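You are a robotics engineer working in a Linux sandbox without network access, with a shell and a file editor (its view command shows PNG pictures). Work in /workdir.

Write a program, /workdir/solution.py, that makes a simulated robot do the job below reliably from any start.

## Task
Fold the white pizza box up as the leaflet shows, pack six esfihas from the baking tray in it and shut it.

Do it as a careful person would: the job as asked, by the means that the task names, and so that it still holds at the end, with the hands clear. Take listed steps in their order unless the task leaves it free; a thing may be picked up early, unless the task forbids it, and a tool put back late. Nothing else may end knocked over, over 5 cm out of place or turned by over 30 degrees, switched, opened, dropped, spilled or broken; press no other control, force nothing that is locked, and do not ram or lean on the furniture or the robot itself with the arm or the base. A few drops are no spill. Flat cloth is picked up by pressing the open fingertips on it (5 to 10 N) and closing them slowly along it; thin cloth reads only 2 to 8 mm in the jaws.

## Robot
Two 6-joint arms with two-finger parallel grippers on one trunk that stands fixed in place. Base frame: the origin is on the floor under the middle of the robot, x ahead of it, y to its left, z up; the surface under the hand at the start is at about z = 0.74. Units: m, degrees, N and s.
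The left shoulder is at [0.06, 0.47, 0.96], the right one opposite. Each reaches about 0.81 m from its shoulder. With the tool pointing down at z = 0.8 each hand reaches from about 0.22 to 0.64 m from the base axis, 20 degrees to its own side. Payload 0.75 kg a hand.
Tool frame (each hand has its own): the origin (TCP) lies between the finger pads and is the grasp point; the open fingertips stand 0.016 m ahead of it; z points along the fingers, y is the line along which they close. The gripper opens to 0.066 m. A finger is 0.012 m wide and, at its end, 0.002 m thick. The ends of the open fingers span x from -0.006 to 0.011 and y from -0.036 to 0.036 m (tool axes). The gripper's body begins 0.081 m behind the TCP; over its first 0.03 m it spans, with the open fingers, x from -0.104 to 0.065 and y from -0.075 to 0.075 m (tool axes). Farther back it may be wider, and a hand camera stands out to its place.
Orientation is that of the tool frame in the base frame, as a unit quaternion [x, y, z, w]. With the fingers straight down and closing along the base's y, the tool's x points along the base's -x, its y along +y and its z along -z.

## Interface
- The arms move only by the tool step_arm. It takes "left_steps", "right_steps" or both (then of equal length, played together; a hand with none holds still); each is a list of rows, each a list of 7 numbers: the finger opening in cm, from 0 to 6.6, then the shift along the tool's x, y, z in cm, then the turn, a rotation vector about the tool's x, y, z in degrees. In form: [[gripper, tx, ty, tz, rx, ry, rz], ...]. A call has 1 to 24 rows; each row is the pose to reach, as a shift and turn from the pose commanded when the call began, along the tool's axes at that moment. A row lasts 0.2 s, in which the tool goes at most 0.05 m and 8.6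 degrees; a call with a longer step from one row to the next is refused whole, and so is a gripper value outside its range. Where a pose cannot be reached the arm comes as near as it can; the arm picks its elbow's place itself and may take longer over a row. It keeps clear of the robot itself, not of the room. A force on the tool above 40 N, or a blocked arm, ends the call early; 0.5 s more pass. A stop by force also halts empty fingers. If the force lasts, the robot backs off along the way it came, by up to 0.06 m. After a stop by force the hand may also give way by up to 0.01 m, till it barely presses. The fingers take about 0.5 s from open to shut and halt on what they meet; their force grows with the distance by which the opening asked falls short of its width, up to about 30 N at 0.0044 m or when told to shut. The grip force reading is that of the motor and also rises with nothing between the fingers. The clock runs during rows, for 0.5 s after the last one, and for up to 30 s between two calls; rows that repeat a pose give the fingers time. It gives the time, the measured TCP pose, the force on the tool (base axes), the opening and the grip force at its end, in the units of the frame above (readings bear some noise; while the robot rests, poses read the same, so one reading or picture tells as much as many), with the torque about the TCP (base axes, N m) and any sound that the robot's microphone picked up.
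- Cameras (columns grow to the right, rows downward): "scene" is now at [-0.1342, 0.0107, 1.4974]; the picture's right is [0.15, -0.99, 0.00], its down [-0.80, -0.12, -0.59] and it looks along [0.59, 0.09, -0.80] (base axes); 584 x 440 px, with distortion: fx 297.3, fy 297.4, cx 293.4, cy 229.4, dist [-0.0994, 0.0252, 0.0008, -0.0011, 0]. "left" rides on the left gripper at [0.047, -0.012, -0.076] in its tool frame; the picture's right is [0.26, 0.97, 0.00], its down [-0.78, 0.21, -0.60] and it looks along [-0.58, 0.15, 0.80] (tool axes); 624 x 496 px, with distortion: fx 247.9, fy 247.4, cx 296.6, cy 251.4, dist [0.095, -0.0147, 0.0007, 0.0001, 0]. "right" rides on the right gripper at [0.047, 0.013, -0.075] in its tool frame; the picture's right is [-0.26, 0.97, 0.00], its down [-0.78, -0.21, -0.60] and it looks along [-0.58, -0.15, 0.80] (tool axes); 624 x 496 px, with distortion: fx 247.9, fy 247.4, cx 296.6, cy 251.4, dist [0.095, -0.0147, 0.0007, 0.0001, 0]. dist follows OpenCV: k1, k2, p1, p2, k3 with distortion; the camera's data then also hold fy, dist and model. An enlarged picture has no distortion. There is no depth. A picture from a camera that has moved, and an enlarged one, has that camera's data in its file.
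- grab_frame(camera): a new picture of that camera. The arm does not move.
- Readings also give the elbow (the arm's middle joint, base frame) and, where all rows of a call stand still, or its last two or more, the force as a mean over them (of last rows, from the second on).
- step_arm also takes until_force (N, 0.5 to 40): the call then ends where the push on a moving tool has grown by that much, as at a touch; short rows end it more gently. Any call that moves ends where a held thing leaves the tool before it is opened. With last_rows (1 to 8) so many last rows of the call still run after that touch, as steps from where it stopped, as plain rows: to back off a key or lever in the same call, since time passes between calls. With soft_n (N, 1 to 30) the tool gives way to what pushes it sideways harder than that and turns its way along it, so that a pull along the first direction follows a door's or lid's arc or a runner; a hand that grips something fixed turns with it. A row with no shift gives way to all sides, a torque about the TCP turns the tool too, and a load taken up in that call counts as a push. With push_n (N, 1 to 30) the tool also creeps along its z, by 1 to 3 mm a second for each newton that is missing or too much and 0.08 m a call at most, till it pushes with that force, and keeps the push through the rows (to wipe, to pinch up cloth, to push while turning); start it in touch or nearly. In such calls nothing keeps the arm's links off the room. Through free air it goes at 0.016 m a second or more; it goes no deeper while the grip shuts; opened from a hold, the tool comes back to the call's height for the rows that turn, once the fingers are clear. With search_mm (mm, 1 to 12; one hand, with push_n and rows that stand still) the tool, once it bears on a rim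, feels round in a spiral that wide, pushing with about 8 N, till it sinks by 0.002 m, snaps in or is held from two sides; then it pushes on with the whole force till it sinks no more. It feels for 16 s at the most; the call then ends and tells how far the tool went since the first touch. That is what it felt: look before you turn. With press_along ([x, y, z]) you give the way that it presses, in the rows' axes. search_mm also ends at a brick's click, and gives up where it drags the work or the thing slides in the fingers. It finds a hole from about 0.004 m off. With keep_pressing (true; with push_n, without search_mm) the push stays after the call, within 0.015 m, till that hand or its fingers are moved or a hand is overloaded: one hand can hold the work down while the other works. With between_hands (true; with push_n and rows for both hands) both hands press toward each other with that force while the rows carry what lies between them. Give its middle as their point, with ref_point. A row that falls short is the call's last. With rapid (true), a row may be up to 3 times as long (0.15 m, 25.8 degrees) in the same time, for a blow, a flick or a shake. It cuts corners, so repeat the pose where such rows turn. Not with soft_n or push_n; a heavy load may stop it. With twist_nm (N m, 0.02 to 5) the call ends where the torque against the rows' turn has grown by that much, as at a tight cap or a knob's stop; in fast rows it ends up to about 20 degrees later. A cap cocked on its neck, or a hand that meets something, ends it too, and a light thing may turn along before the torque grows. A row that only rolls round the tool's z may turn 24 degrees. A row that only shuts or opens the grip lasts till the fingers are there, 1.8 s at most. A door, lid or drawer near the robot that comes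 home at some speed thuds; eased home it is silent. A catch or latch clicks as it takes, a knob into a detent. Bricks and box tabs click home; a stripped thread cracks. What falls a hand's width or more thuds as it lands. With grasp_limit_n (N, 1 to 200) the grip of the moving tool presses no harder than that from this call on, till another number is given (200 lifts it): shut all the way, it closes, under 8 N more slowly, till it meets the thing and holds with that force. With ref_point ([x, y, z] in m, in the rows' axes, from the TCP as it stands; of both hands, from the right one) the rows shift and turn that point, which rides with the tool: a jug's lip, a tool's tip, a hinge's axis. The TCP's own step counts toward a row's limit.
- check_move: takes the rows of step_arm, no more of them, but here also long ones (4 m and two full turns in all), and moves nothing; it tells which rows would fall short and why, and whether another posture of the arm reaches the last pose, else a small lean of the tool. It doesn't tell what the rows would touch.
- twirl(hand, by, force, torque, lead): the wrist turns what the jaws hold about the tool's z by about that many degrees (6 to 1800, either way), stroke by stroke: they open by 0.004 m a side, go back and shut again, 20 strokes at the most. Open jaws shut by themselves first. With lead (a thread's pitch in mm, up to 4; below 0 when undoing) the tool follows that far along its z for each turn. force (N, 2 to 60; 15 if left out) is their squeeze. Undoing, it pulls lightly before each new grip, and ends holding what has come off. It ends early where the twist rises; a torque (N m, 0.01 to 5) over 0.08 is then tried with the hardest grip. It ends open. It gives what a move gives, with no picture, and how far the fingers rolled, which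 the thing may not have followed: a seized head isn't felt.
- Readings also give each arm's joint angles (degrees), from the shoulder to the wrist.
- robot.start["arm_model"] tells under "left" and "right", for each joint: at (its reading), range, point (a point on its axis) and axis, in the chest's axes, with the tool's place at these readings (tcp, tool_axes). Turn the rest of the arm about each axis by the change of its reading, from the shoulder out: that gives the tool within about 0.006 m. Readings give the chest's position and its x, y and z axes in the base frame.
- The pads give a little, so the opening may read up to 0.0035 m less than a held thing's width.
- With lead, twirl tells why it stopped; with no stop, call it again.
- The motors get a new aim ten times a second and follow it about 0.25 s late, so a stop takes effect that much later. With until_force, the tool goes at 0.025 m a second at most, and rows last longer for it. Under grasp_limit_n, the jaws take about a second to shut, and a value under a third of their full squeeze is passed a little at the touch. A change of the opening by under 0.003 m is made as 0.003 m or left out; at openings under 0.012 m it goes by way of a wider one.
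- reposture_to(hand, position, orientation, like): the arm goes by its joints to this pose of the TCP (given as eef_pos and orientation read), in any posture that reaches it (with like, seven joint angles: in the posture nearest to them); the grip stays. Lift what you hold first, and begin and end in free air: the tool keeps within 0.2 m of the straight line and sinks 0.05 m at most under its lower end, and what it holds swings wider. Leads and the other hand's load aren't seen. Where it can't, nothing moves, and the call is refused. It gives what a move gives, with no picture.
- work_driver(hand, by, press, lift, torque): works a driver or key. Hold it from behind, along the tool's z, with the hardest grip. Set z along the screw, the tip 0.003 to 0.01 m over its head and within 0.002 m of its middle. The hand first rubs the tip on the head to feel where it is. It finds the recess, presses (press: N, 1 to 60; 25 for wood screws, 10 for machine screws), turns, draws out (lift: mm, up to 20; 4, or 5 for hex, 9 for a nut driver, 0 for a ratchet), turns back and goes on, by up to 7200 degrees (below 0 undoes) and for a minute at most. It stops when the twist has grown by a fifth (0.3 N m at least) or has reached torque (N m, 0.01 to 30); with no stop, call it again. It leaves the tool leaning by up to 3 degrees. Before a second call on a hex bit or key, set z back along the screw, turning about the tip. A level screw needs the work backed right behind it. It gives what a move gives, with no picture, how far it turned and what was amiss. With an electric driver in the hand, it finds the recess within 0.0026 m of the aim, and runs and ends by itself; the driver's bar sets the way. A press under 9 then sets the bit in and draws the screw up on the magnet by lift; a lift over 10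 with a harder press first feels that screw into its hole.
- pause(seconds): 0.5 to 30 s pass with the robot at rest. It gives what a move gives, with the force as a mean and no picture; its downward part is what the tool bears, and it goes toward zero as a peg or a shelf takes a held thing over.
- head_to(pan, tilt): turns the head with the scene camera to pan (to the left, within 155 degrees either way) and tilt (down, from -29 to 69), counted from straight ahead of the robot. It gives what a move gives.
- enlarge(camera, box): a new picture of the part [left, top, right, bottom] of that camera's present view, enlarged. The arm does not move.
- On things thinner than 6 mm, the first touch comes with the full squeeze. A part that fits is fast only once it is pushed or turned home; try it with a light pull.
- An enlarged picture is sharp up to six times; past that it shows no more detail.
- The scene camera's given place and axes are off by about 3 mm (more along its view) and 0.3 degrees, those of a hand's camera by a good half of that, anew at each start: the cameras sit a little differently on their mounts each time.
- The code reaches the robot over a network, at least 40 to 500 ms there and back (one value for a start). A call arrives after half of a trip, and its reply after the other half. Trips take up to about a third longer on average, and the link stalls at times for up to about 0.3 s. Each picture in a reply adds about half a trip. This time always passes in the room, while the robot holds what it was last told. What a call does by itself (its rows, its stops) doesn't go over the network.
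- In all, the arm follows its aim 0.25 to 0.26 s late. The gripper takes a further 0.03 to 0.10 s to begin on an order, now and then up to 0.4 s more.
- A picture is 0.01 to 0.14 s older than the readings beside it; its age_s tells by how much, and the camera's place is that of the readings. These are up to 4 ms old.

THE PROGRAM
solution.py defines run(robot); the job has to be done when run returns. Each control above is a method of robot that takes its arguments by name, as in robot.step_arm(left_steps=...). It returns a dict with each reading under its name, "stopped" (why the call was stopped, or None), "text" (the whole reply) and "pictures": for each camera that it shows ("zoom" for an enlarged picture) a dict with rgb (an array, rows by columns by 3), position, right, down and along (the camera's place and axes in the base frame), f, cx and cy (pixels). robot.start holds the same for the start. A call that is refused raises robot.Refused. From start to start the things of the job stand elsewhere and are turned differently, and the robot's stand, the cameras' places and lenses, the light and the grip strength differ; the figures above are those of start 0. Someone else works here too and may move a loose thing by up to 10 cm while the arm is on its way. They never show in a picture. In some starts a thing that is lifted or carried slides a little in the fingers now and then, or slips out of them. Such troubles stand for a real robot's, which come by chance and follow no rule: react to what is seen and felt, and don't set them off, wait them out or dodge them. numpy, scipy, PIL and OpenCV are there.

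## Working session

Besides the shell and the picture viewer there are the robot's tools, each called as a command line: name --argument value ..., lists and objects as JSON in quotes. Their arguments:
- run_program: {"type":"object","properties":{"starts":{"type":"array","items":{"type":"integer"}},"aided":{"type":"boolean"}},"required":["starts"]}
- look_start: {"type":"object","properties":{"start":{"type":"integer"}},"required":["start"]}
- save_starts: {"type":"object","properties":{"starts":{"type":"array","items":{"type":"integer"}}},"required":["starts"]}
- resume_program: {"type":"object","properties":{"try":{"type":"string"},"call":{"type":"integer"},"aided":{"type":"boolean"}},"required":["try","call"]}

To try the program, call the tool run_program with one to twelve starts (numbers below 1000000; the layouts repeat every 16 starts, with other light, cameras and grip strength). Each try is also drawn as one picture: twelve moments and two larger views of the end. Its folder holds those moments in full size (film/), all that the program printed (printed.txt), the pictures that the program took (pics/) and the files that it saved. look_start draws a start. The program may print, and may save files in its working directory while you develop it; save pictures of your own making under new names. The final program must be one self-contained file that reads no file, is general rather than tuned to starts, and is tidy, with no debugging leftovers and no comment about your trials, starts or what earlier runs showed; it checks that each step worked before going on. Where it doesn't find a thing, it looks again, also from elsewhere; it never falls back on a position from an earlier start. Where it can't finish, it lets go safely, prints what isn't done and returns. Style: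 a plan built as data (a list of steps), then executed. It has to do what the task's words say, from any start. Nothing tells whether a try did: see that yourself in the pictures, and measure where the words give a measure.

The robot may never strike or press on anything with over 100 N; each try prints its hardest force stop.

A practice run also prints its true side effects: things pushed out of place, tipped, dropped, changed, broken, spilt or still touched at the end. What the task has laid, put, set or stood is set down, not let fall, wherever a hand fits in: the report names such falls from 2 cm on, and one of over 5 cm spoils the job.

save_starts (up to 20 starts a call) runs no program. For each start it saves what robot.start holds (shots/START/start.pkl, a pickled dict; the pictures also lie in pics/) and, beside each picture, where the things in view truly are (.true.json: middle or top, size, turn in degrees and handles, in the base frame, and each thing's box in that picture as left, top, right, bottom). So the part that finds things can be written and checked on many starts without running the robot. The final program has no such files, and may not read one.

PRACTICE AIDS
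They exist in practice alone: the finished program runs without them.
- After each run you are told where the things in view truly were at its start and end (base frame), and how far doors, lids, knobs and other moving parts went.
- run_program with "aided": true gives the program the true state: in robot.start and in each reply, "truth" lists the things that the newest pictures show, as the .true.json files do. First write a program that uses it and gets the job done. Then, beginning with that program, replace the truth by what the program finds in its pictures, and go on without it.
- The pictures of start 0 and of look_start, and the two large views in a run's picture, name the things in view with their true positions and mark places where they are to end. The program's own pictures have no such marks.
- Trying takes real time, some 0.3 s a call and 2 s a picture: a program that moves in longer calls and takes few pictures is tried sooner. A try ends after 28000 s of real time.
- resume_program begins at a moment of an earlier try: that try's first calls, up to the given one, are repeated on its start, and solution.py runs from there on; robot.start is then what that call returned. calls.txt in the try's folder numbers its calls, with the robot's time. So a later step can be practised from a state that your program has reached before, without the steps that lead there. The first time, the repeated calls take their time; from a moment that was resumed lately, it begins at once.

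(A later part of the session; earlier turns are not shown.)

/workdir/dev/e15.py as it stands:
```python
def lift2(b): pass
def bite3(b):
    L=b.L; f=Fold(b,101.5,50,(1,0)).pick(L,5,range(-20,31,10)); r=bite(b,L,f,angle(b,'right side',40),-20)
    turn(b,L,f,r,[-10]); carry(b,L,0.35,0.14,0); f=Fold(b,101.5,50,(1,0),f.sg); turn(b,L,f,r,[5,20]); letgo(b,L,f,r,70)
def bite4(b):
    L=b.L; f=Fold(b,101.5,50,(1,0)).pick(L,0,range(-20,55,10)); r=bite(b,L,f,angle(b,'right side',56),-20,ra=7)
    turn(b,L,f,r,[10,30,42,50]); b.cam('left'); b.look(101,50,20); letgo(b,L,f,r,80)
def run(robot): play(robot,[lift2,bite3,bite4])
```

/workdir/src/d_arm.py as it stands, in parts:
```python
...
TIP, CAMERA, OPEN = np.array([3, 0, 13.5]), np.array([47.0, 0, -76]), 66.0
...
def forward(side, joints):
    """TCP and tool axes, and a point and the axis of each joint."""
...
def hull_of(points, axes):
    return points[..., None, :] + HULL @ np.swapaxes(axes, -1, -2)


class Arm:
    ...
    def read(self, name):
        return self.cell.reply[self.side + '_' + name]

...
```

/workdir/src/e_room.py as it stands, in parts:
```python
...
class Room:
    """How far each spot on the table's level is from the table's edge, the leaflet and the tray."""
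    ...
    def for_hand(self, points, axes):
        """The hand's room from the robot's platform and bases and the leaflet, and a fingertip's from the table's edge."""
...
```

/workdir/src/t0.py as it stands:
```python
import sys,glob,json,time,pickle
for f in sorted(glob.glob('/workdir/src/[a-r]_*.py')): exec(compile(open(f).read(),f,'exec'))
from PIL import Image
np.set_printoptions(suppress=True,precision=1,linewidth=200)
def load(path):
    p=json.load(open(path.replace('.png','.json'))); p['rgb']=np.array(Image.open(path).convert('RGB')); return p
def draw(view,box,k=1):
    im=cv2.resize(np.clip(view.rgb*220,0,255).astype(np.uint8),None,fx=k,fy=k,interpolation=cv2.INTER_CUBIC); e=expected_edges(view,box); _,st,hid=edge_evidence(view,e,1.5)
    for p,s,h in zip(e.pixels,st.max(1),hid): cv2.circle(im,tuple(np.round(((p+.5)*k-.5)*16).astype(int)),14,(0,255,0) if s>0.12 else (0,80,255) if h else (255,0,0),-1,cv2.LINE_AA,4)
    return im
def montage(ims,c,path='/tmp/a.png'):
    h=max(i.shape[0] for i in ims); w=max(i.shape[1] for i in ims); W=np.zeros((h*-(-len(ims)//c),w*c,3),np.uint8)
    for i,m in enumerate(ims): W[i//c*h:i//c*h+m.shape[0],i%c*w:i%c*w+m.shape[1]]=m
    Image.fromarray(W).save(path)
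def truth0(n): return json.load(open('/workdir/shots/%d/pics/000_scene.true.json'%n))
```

```bash
cd /workdir/src; cat > /tmp/p.py <<'EOF'
exec(open('/workdir/src/t0.py').read())
D=sum([pickle.load(open('/workdir/runs/081_start%d/probe.pkl'%n,'rb')) for n in (5,6)],[])
Q=[];L=[];F=[]
for q,t in D:
    m=re.search(r'short: row (\d+)',t); k=int(m.group(1))-1 if m else len(q)
    Q+=list(q[:k]); L+=[1]*k
    if m: F.append(q[k]); 
    if m and 'body' not in t: print(t[:200])
Q=np.array(Q);F=np.array(F)
pickle.dump((Q,F),open('/workdir/src/probe.pkl','wb'))
room=Room()
def tip(q): p,R=forward('left',q)[:2]; return p+R@TIP,R
room.leaflet[:]=999
mo=room.for_hand(*tip(Q)); mf=room.for_hand(*tip(F)); print(len(Q),len(F),np.percentile(mf,[0,25,50,75,90,100]),(mo<0).sum())
p,R=tip(F); H=hull_of(p,R)
for i in np.argsort(-mf)[:45]:
    j=H[i,:,0].argmin(); print('%.0f'%mf[i],p[i].round(),'z',R[i,:,2].round(1),'x',R[i,:,0].round(1),'q',F[i].round(),j,H[i,j].round())
EOF
python /tmp/p.py
```

```text
4555 105 [-106.   -25.1  -19.4  -13.9   -9.5    4.3] 632
4 [220. 227. 790.] z [ 0. -0. -1.] x [-0.8  0.6 -0. ] q [ 56.  11. 132.  -0.  37.  17.] 7 [172. 266. 879.]
3 [320. 498. 745.] z [ 0.6 -0.4 -0.7] x [ 0.6 -0.4  0.7] q [-41.  29. 155. 108.  46.  -5.] 9 [172. 603. 866.]
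-0 [330. 371. 745.] z [ 0.4  0.1 -0.9] x [0.9 0.2 0.4] q [ 35.  18. 149. -98.  19. -34.] 6 [195. 332. 794.]
-2 [240. 590. 790.] z [ 0.1  0.4 -0.9] x [0.2 0.9 0.4] q [-11.  -2. 161. 112. -24. 128.] 5 [153. 556. 902.]
-3 [290. 385. 790.] z [ 0.4  0.6 -0.7] x [0.4 0.6 0.7] q [ 56.  20. 141. -54.  54. -22.] 11 [170. 282. 939.]
-3 [310. 528. 835.] z [ 0.4  0.  -0.9] x [0.9 0.  0.4] q [-19. -14. 157.  29.  15. 136.] 6 [169. 523. 884.]
-5 [250. 345. 790.] z [ 0.2  0.4 -0.9] x [0.4 0.8 0.4] q [ 54.  10. 141. 149. -46. 144.] 5 [159. 327. 902.]
-7 [210. 471. 745.] z [-0.3  0.3 -0.9] x [-0.7  0.6  0.4] q [ 16.  18. 147. 163. -39. 169.] 1 [188. 442. 744.]
-7 [230. 407. 790.] z [ 0. -0. -1.] x [-0.  1. -0.] q [ 21.  -5. 155.   0.  30. -67.] 3 [155. 401. 884.]
-8 [240. 449. 790.] z [-0.  -0.7 -0.7] x [ 0.   0.7 -0.7] q [ -35.   16.  148. -136.  -56.   16.] 3 [167. 516. 859.]
-9 [210.  63. 745.] z [-0. -0. -1.] x [ 1.   0.2 -0. ] q [ 70.  35. 100.   0.  45. -98.] 6 [105.  41. 849.]
-10 [220. 342. 745.] z [ 0. -0. -1.] x [ 1.   0.3 -0. ] q [  39.   10.  152.    0.   18. -124.] 6 [117. 312. 848.]
-10 [220. 289. 790.] z [-0.2  0.7 -0.7] x [ 0.2 -0.7 -0.7] q [ 58.  31. 113. 169. -80.  -9.] 2 [166. 205. 859.]
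-10 [200. 482. 745.] z [-0.4 -0.2 -0.9] x [-0.8 -0.5  0.4] q [ -15.   18.  147. -170.  -40. -174.] 7 [184. 472. 852.]
-11 [220. 393. 745.] z [-0.3 -0.3 -0.9] x [ 0.6  0.7 -0.4] q [   2.   17.  150.   37.   35. -160.] 3 [184. 468. 832.]
-11 [220. 238. 790.] z [-0.1 -0.4 -0.9] x [ 0.2  0.9 -0.4] q [  39.    7.  146. -123.  -27.   65.] 3 [155. 291. 877.]
-11 [300. 470. 745.] z [ 0.5 -0.5 -0.7] x [ 0.5 -0.5  0.7] q [-39.  29. 155.  98.  45.  -6.] 10 [166. 554. 894.]
-12 [220. 519. 790.] z [-0.2  0.7 -0.7] x [-0.2  0.7  0.7] q [ 26.  17. 148. -40.  56. -14.] 3 [167. 433. 855.]
-12 [270. 481. 835.] z [ 0.4 -0.2 -0.9] x [ 0.8 -0.5  0.4] q [-25. -19. 161.  43.  31.  87.] 6 [151. 556. 884.]
-12 [200. 523. 745.] z [-0.4 -0.2 -0.9] x [-0.8 -0.5  0.4] q [-25.  19. 144.   5.  42.   3.] 0 [183. 555. 744.]
-13 [210. 592. 835.] z [ 0.4 -0.6 -0.7] x [-0.4  0.6 -0.7] q [ -76.    8.  143.   37.   67. -155.] 11 [ 88. 686. 988.]
-13 [250. 472. 790.] z [ 0.1 -0.4 -0.9] x [ 0.2 -0.9  0.4] q [ -28.    3.  153. -140.  -39. -142.] 4 [166. 512. 902.]
-13 [240. 433. 745.] z [ 0. -0. -1.] x [0.7 0.7 0. ] q [  12.    9.  156.    0.   15. -119.] 6 [169. 353. 848.]
-13 [230. 420. 790.] z [-0. -0. -1.] x [ 0.7  0.8 -0. ] q [  17.   -6.  156.    0.   29. -114.] 6 [159. 340. 894.]
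-14 [230. 492. 745.] z [-0.2 -0.4 -0.9] x [ 0.4  0.8 -0.4] q [ -25.   18.  146.   24.   39. -165.] 3 [181. 560. 832.]
-14 [220. 528. 745.] z [-0.3  0.6 -0.7] x [-0.3  0.6  0.7] q [ 20.  30. 143. 139. -50. 173.] 3 [181. 433. 810.]
-14 [240. 605. 745.] z [ 0. -0. -1.] x [-0.6  0.8 -0. ] q [-36.  12. 148.   0.  20. -90.] 3 [181. 559. 840.]
-14 [230. 364. 790.] z [-0.  -0.4 -0.9] x [ 0.   0.9 -0.4] q [   6.   -1.  158.   52.   32. -133.] 3 [156. 403. 877.]
-15 [220. 367. 790.] z [-0.1 -0.4 -0.9] x [-0.3 -0.9  0.4] q [  5.   2. 154.  42.  38.  39.] 2 [163. 432. 874.]
-15 [200. 454. 835.] z [-0.3 -0.3 -0.9] x [-0.7 -0.6  0.4] q [ -11.   -5.  147. -167.  -61. -161.] 0 [180. 484. 834.]
-15 [260. 453. 790.] z [ 0.2 -0.4 -0.9] x [ 0.3 -0.8  0.4] q [-23.   1. 157.  50.  33.  44.] 4 [170. 476. 902.]
-15 [210. 442. 745.] z [-0.4  0.6 -0.7] x [ 0.4 -0.6 -0.7] q [ 32.  31. 135. -18.  59. 174.] 0 [180. 423. 747.]
-16 [240. 460. 745.] z [-0.  0. -1.] x [ 0.6 -0.8 -0. ] q [  2.   8. 157.  -0.  15. 131.] 6 [174. 544. 848.]
-16 [210. 480. 790.] z [-0.3  0.6 -0.7] x [-0.3  0.6  0.7] q [ 30.  20. 141. 154. -62. 169.] 3 [176. 384. 855.]
-16 [230. 356. 745.] z [-0.2  0.4 -0.9] x [ 0.4 -0.8 -0.4] q [ 43.  22. 135. 168. -47. -11.] 2 [179. 289. 832.]
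-16 [210. 459. 790.] z [-0.4 -0.6 -0.7] x [ 0.4  0.6 -0.7] q [ -26.   19.  141. -157.  -63.   11.] 1 [179. 478. 792.]
-16 [240. 578. 790.] z [ 0.  0. -1.] x [0.7 0.7 0. ] q [ -31.   -1.  150.    0.   31. -166.] 6 [164. 502. 894.]
-16 [210. 480. 790.] z [-0.4 -0.6 -0.7] x [ 0.4  0.6 -0.7] q [ -31.   20.  139.   21.   65. -169.] 1 [179. 497. 792.]
-17 [250. 328. 745.] z [-0.  0. -1.] x [ 0.3  0.9 -0. ] q [ 37.  14. 145.   0.  21. -71.] 3 [178. 349. 839.]
-17 [250. 420. 745.] z [ 0. -0. -1.] x [ 0.3 -1.   0. ] q [ 14.  10. 154.  -0.  17. 122.] 4 [178. 399. 870.]
-17 [230. 541. 745.] z [ 0.  0. -1.] x [-0.7  0.7 -0. ] q [-22.   9. 156.   0.  16. -68.] 5 [178. 487. 870.]
-18 [250. 569. 745.] z [ 0.  0. -1.] x [-0.2 -1.  -0. ] q [-28.  12. 149.  -0.  19.  50.] 2 [177. 588. 840.]
-18 [240. 411. 745.] z [-0.1  0.4 -0.9] x [-0.2  0.9  0.4] q [ 36.  20. 142. 155. -40. 162.] 3 [177. 352. 829.]
-18 [260. 396. 745.] z [ 0.2 -0.4 -0.9] x [-0.3  0.8 -0.4] q [  -3.   14.  159.   92.   24. -162.] 5 [172. 416. 859.]
-18 [250. 582. 745.] z [-0. -0. -1.] x [ 0.1  1.  -0. ] q [ -30.   12.  149.    0.   19. -125.] 3 [175. 586. 840.]
```

```bash
cd /workdir; cat runs/080_start5/printed.txt | tail -12 | cut -c1-150; for r in 045 053 057 058; do echo "# $r"; grep -v MARK runs/${r}_start6/printed.txt | cut -c1-190 | sed 's/rs=[0-9]* //; s/ls=[0-9]* //; s/lbe=[0-9]* //;s/rbe=[0-9]* //' | head -24; done
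```

```text
box [482.6  239.77  -3.92] [ 522. -177.  754.] 4.275463581085205
[-0.61  0.17  0.05  2.29 -0.48  1.51  3.07  0.69  1.91 -1.15 -1.75  2.8   0.02 -0.13  0.02] 84.37553668022156
0 0 0 0 1 2.5 2.5
0 0 -90 0 1 2.5 2.4
0 250 0 0 1 2.4 2.5
0 250 90 0 1 2.6 2.7
0 0 -90 40 1 5.6 5.6
0 250 -90 40 1 5.4 5.8
0 250 90 40 1 5.6 5.8
# 045
over l @ -2 -95 51 e -2 1 -4 / 1 0 -0 F -5 1 7 M 0.08 0.08 0.01 g 2.0 20.8N iw=28 wt=64 fw=66 rfe=85 lfe=84 box 319 362 742 -9.0  
-10.85137680992322 52.24476305821446
upright l @ 2 -78 54 e 2 -3 3 / -1 -0 0 F -1 3 14 M -0.14 0.12 0.01 g 29.4 0.0N iw=24 wt=71 fw=72 rfe=93 lfe=93 box 319 362 741 -9.0  
(np.float64(-14.17470693019992), np.float64(52.16355351087243))
closed l @ -2 -84 46 e -1 5 -4 / 1 0 0 F 1 1 7 M 0.05 0.06 -0.02 g 2.3 0.1N iw=25 wt=88 fw=68 lfe=88 box 316 356 742 -10.0  
swapped l @ -0 -102 56 e 1 5 -3 / 1 0 -0 F 0 3 -1 M 0.08 -0.07 -0.01 g 44.2 0.0N iw=24 wt=87 fw=70 lfe=88 box 317 355 742 -10.0  
(np.float64(-24.431115556843338), np.float64(45.69627838862944))
behind l @ -2 -106 38 e -2 2 -3 / 0 0 0 F -4 5 6 M 0.08 0.02 -0.02 g 44.6 0.6N iw=21 wt=87 fw=72 lfe=88 box 314 354 741 -10.0  
half l @ -2 -98 28 e -2 -1 0 / 0 0 -0 F 2 -3 6 M 0.08 0.07 -0.01 g 25.7 3.3N wt=92 iw=44 fw=89 lfe=91 box 315 357 741 -10.0  
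shut l @ -1 -100 23 e -0 3 5 / 0 0 -0 F -8 11 27 M 0.44 0.28 -0.14 g 17.8 19.1N wt=97 iw=59 fw=89 lfe=90 box 315 359 741 -10.0  
['stopped in row 3 (left hand): the force on the tool passed its limit at 44 N (the readings are from after the stop); the commanded pose is now the m
STOP l @ -1 -100 22 e -1 3 11 / 0 0 -0 F -1 0 -0 M 0.13 -0.25 -0.09 g 18.2 19.5N wt=97 iw=60 fw=89 lfe=90 box 314 360 742 -10.0  
# 053
half l @ -1 -95 30 e -1 0 2 / 0 0 -0 F 0 -2 5 M 0.18 0.06 0.02 g 29.0 5.9N wt=80 iw=54 fw=85 box 313 356 741 -11.0  
['stopped in row 9 (left hand): the held thing left the tool; the commanded pose is now the measured one']
low l @ -1 -95 7 e -2 -0 3 / 0 0 -0 F -8 7 17 M 0.41 0.11 0.05 g 19.1 14.4N iw=83 fw=88 wt=82 box 313 360 741 -11.0  
leant l @ 2 -98 7 e 2 -1 1 / -0 -0 -0 F 4 -3 0 M 0.38 -0.09 0.04 g 27.4 7.7N iw=77 fw=89 wt=78 box 314 354 743 -11.0 1 
riding l @ 4 -103 9 e 3 -3 3 / -0 -1 0 F -2 4 2 M 0.12 0.00 0.01 g 19.1 4.0N iw=91 fw=90 wt=76 box 315 352 744 -11.0 1 
shut l @ 4 -109 10 e 4 -4 3 / -1 -1 0 F -2 3 3 M 0.29 0.16 0.01 g 9.2 14.6N fw=90 iw=110 wt=70 box 316 351 745 -11.0 1 
open l @ 5 -110 11 e 4 -4 3 / -1 -1 0 F -2 2 1 M -0.01 -0.05 -0.03 g 12.5 0.1N iw=108 fw=90 wt=70 box 316 349 743 -11.0 1 
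open l @ 4 -110 11 e 3 -5 3 / -0 -1 -0 F -2 2 1 M 0.06 -0.09 -0.07 g 16.2 1.3N iw=102 fw=89 wt=71 box 315 348 742 -11.0  
open l @ 5 -111 11 e 4 -5 3 / -1 -1 -0 F -2 3 2 M 0.03 -0.04 0.06 g 18.8 2.6N iw=98 fw=89 wt=72 box 316 346 742 -11.0  
off l @ 2 -108 89 e 1 -2 2 / -1 -1 0 F -0 -1 -4 M -0.03 -0.04 -0.04 g 39.6 0.1N iw=61 wt=50 fw=50 box 317 361 742 -11.0  
# 057
-6.340137332111286 9.552318950571404
down l @ 2 -106 7 e 1 -1 1 / -0 -0 -0 F -4 4 3 M 0.28 -0.30 0.06 g 9.2 13.6N fw=91 iw=110 wt=70 box 316 350 743 -11.0 1 
[-5.4  6.1] [90.6, 70.3, 109.7]
down l @ 0 -105 5 e 0 -0 0 / -0 -0 -0 F 0 2 10 M 0.34 -0.27 -0.03 g 9.6 14.0N fw=91 iw=109 wt=71 box 316 350 741 -11.0  
[-5.9  3.9] [90.6, 70.8, 109.3]
down l @ -0 -105 5 e -0 -0 1 / -0 -0 -0 F -4 2 10 M 0.28 0.00 0.06 g 9.9 8.8N fw=91 iw=109 wt=71 box 316 350 741 -11.0  
[-6.2  3.8] [90.6, 71.3, 108.8]
down l @ 0 -105 4 e 0 -0 1 / -0 -0 -0 F -4 4 8 M 0.14 -0.08 -0.01 g 9.9 4.3N fw=90 iw=108 wt=72 box 316 350 741 -11.0  
[-6.2  3.7] [90.5, 71.9, 108.3]
open l @ 1 -107 5 e 1 -2 2 / -0 -0 0 F -4 2 9 M 0.08 0.03 0.15 g 19.8 0.1N fw=90 iw=107 wt=73 box 317 353 741 -11.0  
off l @ 3 -106 85 e 3 -1 2 / -1 -1 0 F 0 0 -5 M -0.07 -0.05 -0.06 g 39.9 0.0N wt=73 iw=106 fw=90 box 319 357 741 -11.0  
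# 058
choose 15 0 0
press 3 l @ -2 -98 47 e -1 1 0 / -0 -0 -0 F 1 2 12 M 0.16 0.32 -0.01 g 39.9 0.4N wt=79 iw=100 fw=89 lfe=90 box 319 357 742 -11.0  
['heard: click, click']
press 6 l @ -2 -98 47 e -1 1 1 / 0 0 -0 F -5 6 15 M 0.13 -0.08 -0.16 g 39.6 0.0N wt=81 iw=98 fw=89 lfe=90 box 319 357 742 -11.0  
press 10 l @ -1 -98 47 e -1 1 2 / 0 0 -0 F -6 7 23 M 0.13 0.14 0.03 g 39.6 0.1N wt=81 iw=98 fw=89 lfe=90 box 319 357 742 -11.0  
press 15 l @ -1 -98 46 e -1 1 2 / 0 0 -0 F -7 7 26 M 0.11 0.10 -0.10 g 39.6 0.0N wt=85 iw=94 fw=89 lfe=90 box 319 357 742 -11.0  
off l @ -1 -100 99 e -1 -1 -0 / 0 0 0 F 0 1 -3 M -0.05 -0.03 0.00 g 39.9 0.0N wt=87 iw=92 fw=89 lfe=90 box 319 357 742 -11.0  
off l @ -1 -100 99 e -1 -1 -0 / 0 0 0 F 0 1 -3 M -0.05 -0.03 0.00 g 39.9 0.0N wt=87 iw=92 fw=89 lfe=90 box 319 357 742 -11.0  
```

```bash
cd /workdir/dev; cat e16.py e17.py | cut -c1-260; grep -n "earcarry\|pry(" e14.py e15.py | cut -c1-220; cat lib0.py | head -40 | cut -c1-220; cat ../shots/6/pics/000_scene.true.json | head -c 900
```

```text
def bite4(b): pass
def move2(b): shift(b,1,50,0.43,0.17,0)
def ear2(b): pry(b,b.L,Fold(b,-122,103,(0,1)),49.8,16,4,(20,38),verbose=False)
def side2(b): side(b,-1,70)
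def move3(b): shift(b,-1,50,0.41,0.25,0)
def earA(b): ear(b,-1,-1)
def run(robot): play(robot,[bite4,move2,ear2,side2,move3,earA])
def earA(b): pass
def earB(b): refresh(b); do(b,ear,-1,1)
def earC(b): refresh(b); do(b,ear,1,-1); refresh(b); do(b,ear,1,1)
def pitchF(b): do(b,pitch,-1,-1,40); refresh(b)
def run(robot): play(robot,[earA,earB,earC,pitchF])
e14.py:1:def ear1(b): b.R.jump(np.array([0.3,-0.4,0.95]),DOWN); pry(b,b.L,Fold(b,122,103,(0,1)),49.8,16,4,(18,34),verbose=False)
e14.py:2:def move1(b): earcarry(b,122,1,0.345,0.125,0)
e14.py:3:def lift1(b): pry(b,b.L,Fold(b,101.5,135,(1,0)),40,20,12,(10,20,30,40),push=1)
e14.py:5:    a=np.radians(angle(b,'right side',20)); pry(b,b.L,Fold(b,101.5,50,(1,0)),41.8*np.cos(a)+1.5*np.sin(a),22,16,(10,20,30,40,48),push=0)
import numpy as np, json, pickle, time
from scipy.spatial.transform import Rotation as Rot
def unit(v): v=np.asarray(v,float); return v/np.linalg.norm(v)
def frame(z,y):
    z=unit(z); y=np.asarray(y,float); y=unit(y-z*(y@z)); return np.column_stack([np.cross(y,z),y,z])
def rot(axis,deg): return Rot.from_rotvec(unit(axis)*np.radians(deg)).as_matrix()
DOWN=frame([0,0,-1],[0,1,0])
class Bot:
    def __init__(s,robot):
        s.r=robot; s.last=robot.start; s.cmd={h:s.pose(h) for h in('left','right')}; s.grip={h:robot.start[h+'_gripper_width']*100 for h in s.cmd}; s.log=[]
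    def pose(s,h): return np.array(s.last[h+'_eef_pos']),Rot.from_quat(s.last[h+'_orientation']).as_matrix()
    def goto(s,h,p,R,**k):
        s.last=s.r.reposture_to(hand=h,position=list(map(float,p)),orientation=list(map(float,Rot.from_matrix(R).as_quat())),**k); s.cmd[h]=(np.array(p,float),R)
    def path(s,h,way,grip=None,step=0.02,turn=6,hold=1,**k):
        if grip is not None: s.grip[h]=grip
        P=[];p0,R0=s.cmd[h]
        for p,R in way:
            p=np.array(p,float); w=Rot.from_matrix(R0.T@R).as_rotvec(); n=int(max(1,np.ceil(np.linalg.norm(p-p0)/step),np.ceil(np.degrees(np.linalg.norm(w))/turn)))
            P+=[(p0+(p-p0)*i/n,R0@Rot.from_rotvec(w*i/n).as_matrix()) for i in range(1,n+1)]; p0,R0=p,R
        P+=[P[-1]]*hold
        for i in range(0,len(P),24):
            p0,R0=s.cmd[h]
            rows=[[float(np.clip(s.grip[h],0,6.6))]+list(map(float,R0.T@(p-p0)*100))+list(map(float,np.degrees(Rot.from_matrix(R0.T@R).as_rotvec()))) for p,R in P[i:i+24]]
            s.last=s.r.step_arm(**{h+'_steps':rows},**k); s.cmd[h]=P[i:i+24][-1]
            if s.last['stopped']: print('STOP',s.last['stopped']); s.cmd[h]=s.pose(h); break
        return s.last
    def move(s,h,p,R=None,**k): return s.path(h,[(p,s.cmd[h][1] if R is None else R)],**k)
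    def scene(s):
        s.sc=s.r.grab_frame(camera='scene')['pictures']['scene']; return s.sc
    def zoom(s,X,w=50):
        p=s.sc; d=np.array(X)-p['position']; c=np.array([d@p['right'],d@p['down']])/(d@p['along'])*p['f']+[p['cx'],p['cy']]
        return s.r.enlarge(camera='scene',box=[int(max(0,c[0]-w)),int(max(0,c[1]-w*.75)),int(min(584,c[0]+w)),int(min(440,c[1]+w*.75))])['pictures']['zoom']
    def truth(s): return {t['name'].replace('white pizza box ','').replace('white pizza ',''):t for t in s.last.get('truth',[])}
    def angles(s): return {k:t['now'] for k,t in s.truth().items() if 'now' in t and abs(t['now'])>0.4}
    def show(s,h,tag=''):
        p,R=s.pose(h); pc,Rc=s.cmd[h]; b=s.truth().get('box',{})
        print(tag,h,np.round(p*1000,1),'d',np.round((p-pc)*1000,1),np.round(np.degrees(Rot.from_matrix(R@Rc.T).as_rotvec()),1),'F',s.last[h+'_force'],'g',s.last[h+'_gripper_width'],s.angles(),b.get('centre'),b.get('yaw')
{"time_s": 0.0, "things": [{"name": "white pizza box", "centre": [0.413, 0.142, 0.741], "size": [0.203, 0.213, 0.003], "yaw": 1.0, "tilt": 0, "foot_top_z": [0.74, 0.743], "box": [176, 263, 264, 334]}, {"name": "esfiha", "centre": [0.474, -0.345, 0.753], "size": [0.052, 0.051, 0.018], "yaw": 1.0, "tilt": 0, "foot_top_z": [0.744, 0.762], "box": [387, 258, 406, 274]}, {"name": "white pizza box inside", "top": [0.412, 0.144, 0.743], "size": [0.176, 0.176], "yaw": 1.0}, {"name": "esfiha", "centre": [0.397, -0.318, 0.753], "size": [0.052, 0.051, 0.018], "yaw": 51.0, "tilt": 0, "foot_top_z": [0.744, 0.762], "box": [385, 280, 405, 297]}, {"name": "esfiha", "centre": [0.502, -0.268, 0.753], "size": [0.052, 0.051, 0.018], "yaw": -99.0, "tilt": 0, "foot_top_z": [0.744, 0.762], "box": [359, 251, 377, 268]}, {"name": "esfiha", "centre": [0.452, -0.163, 0.753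], "size": [0.052, 0.051, 0.018], "yaw": -1
```

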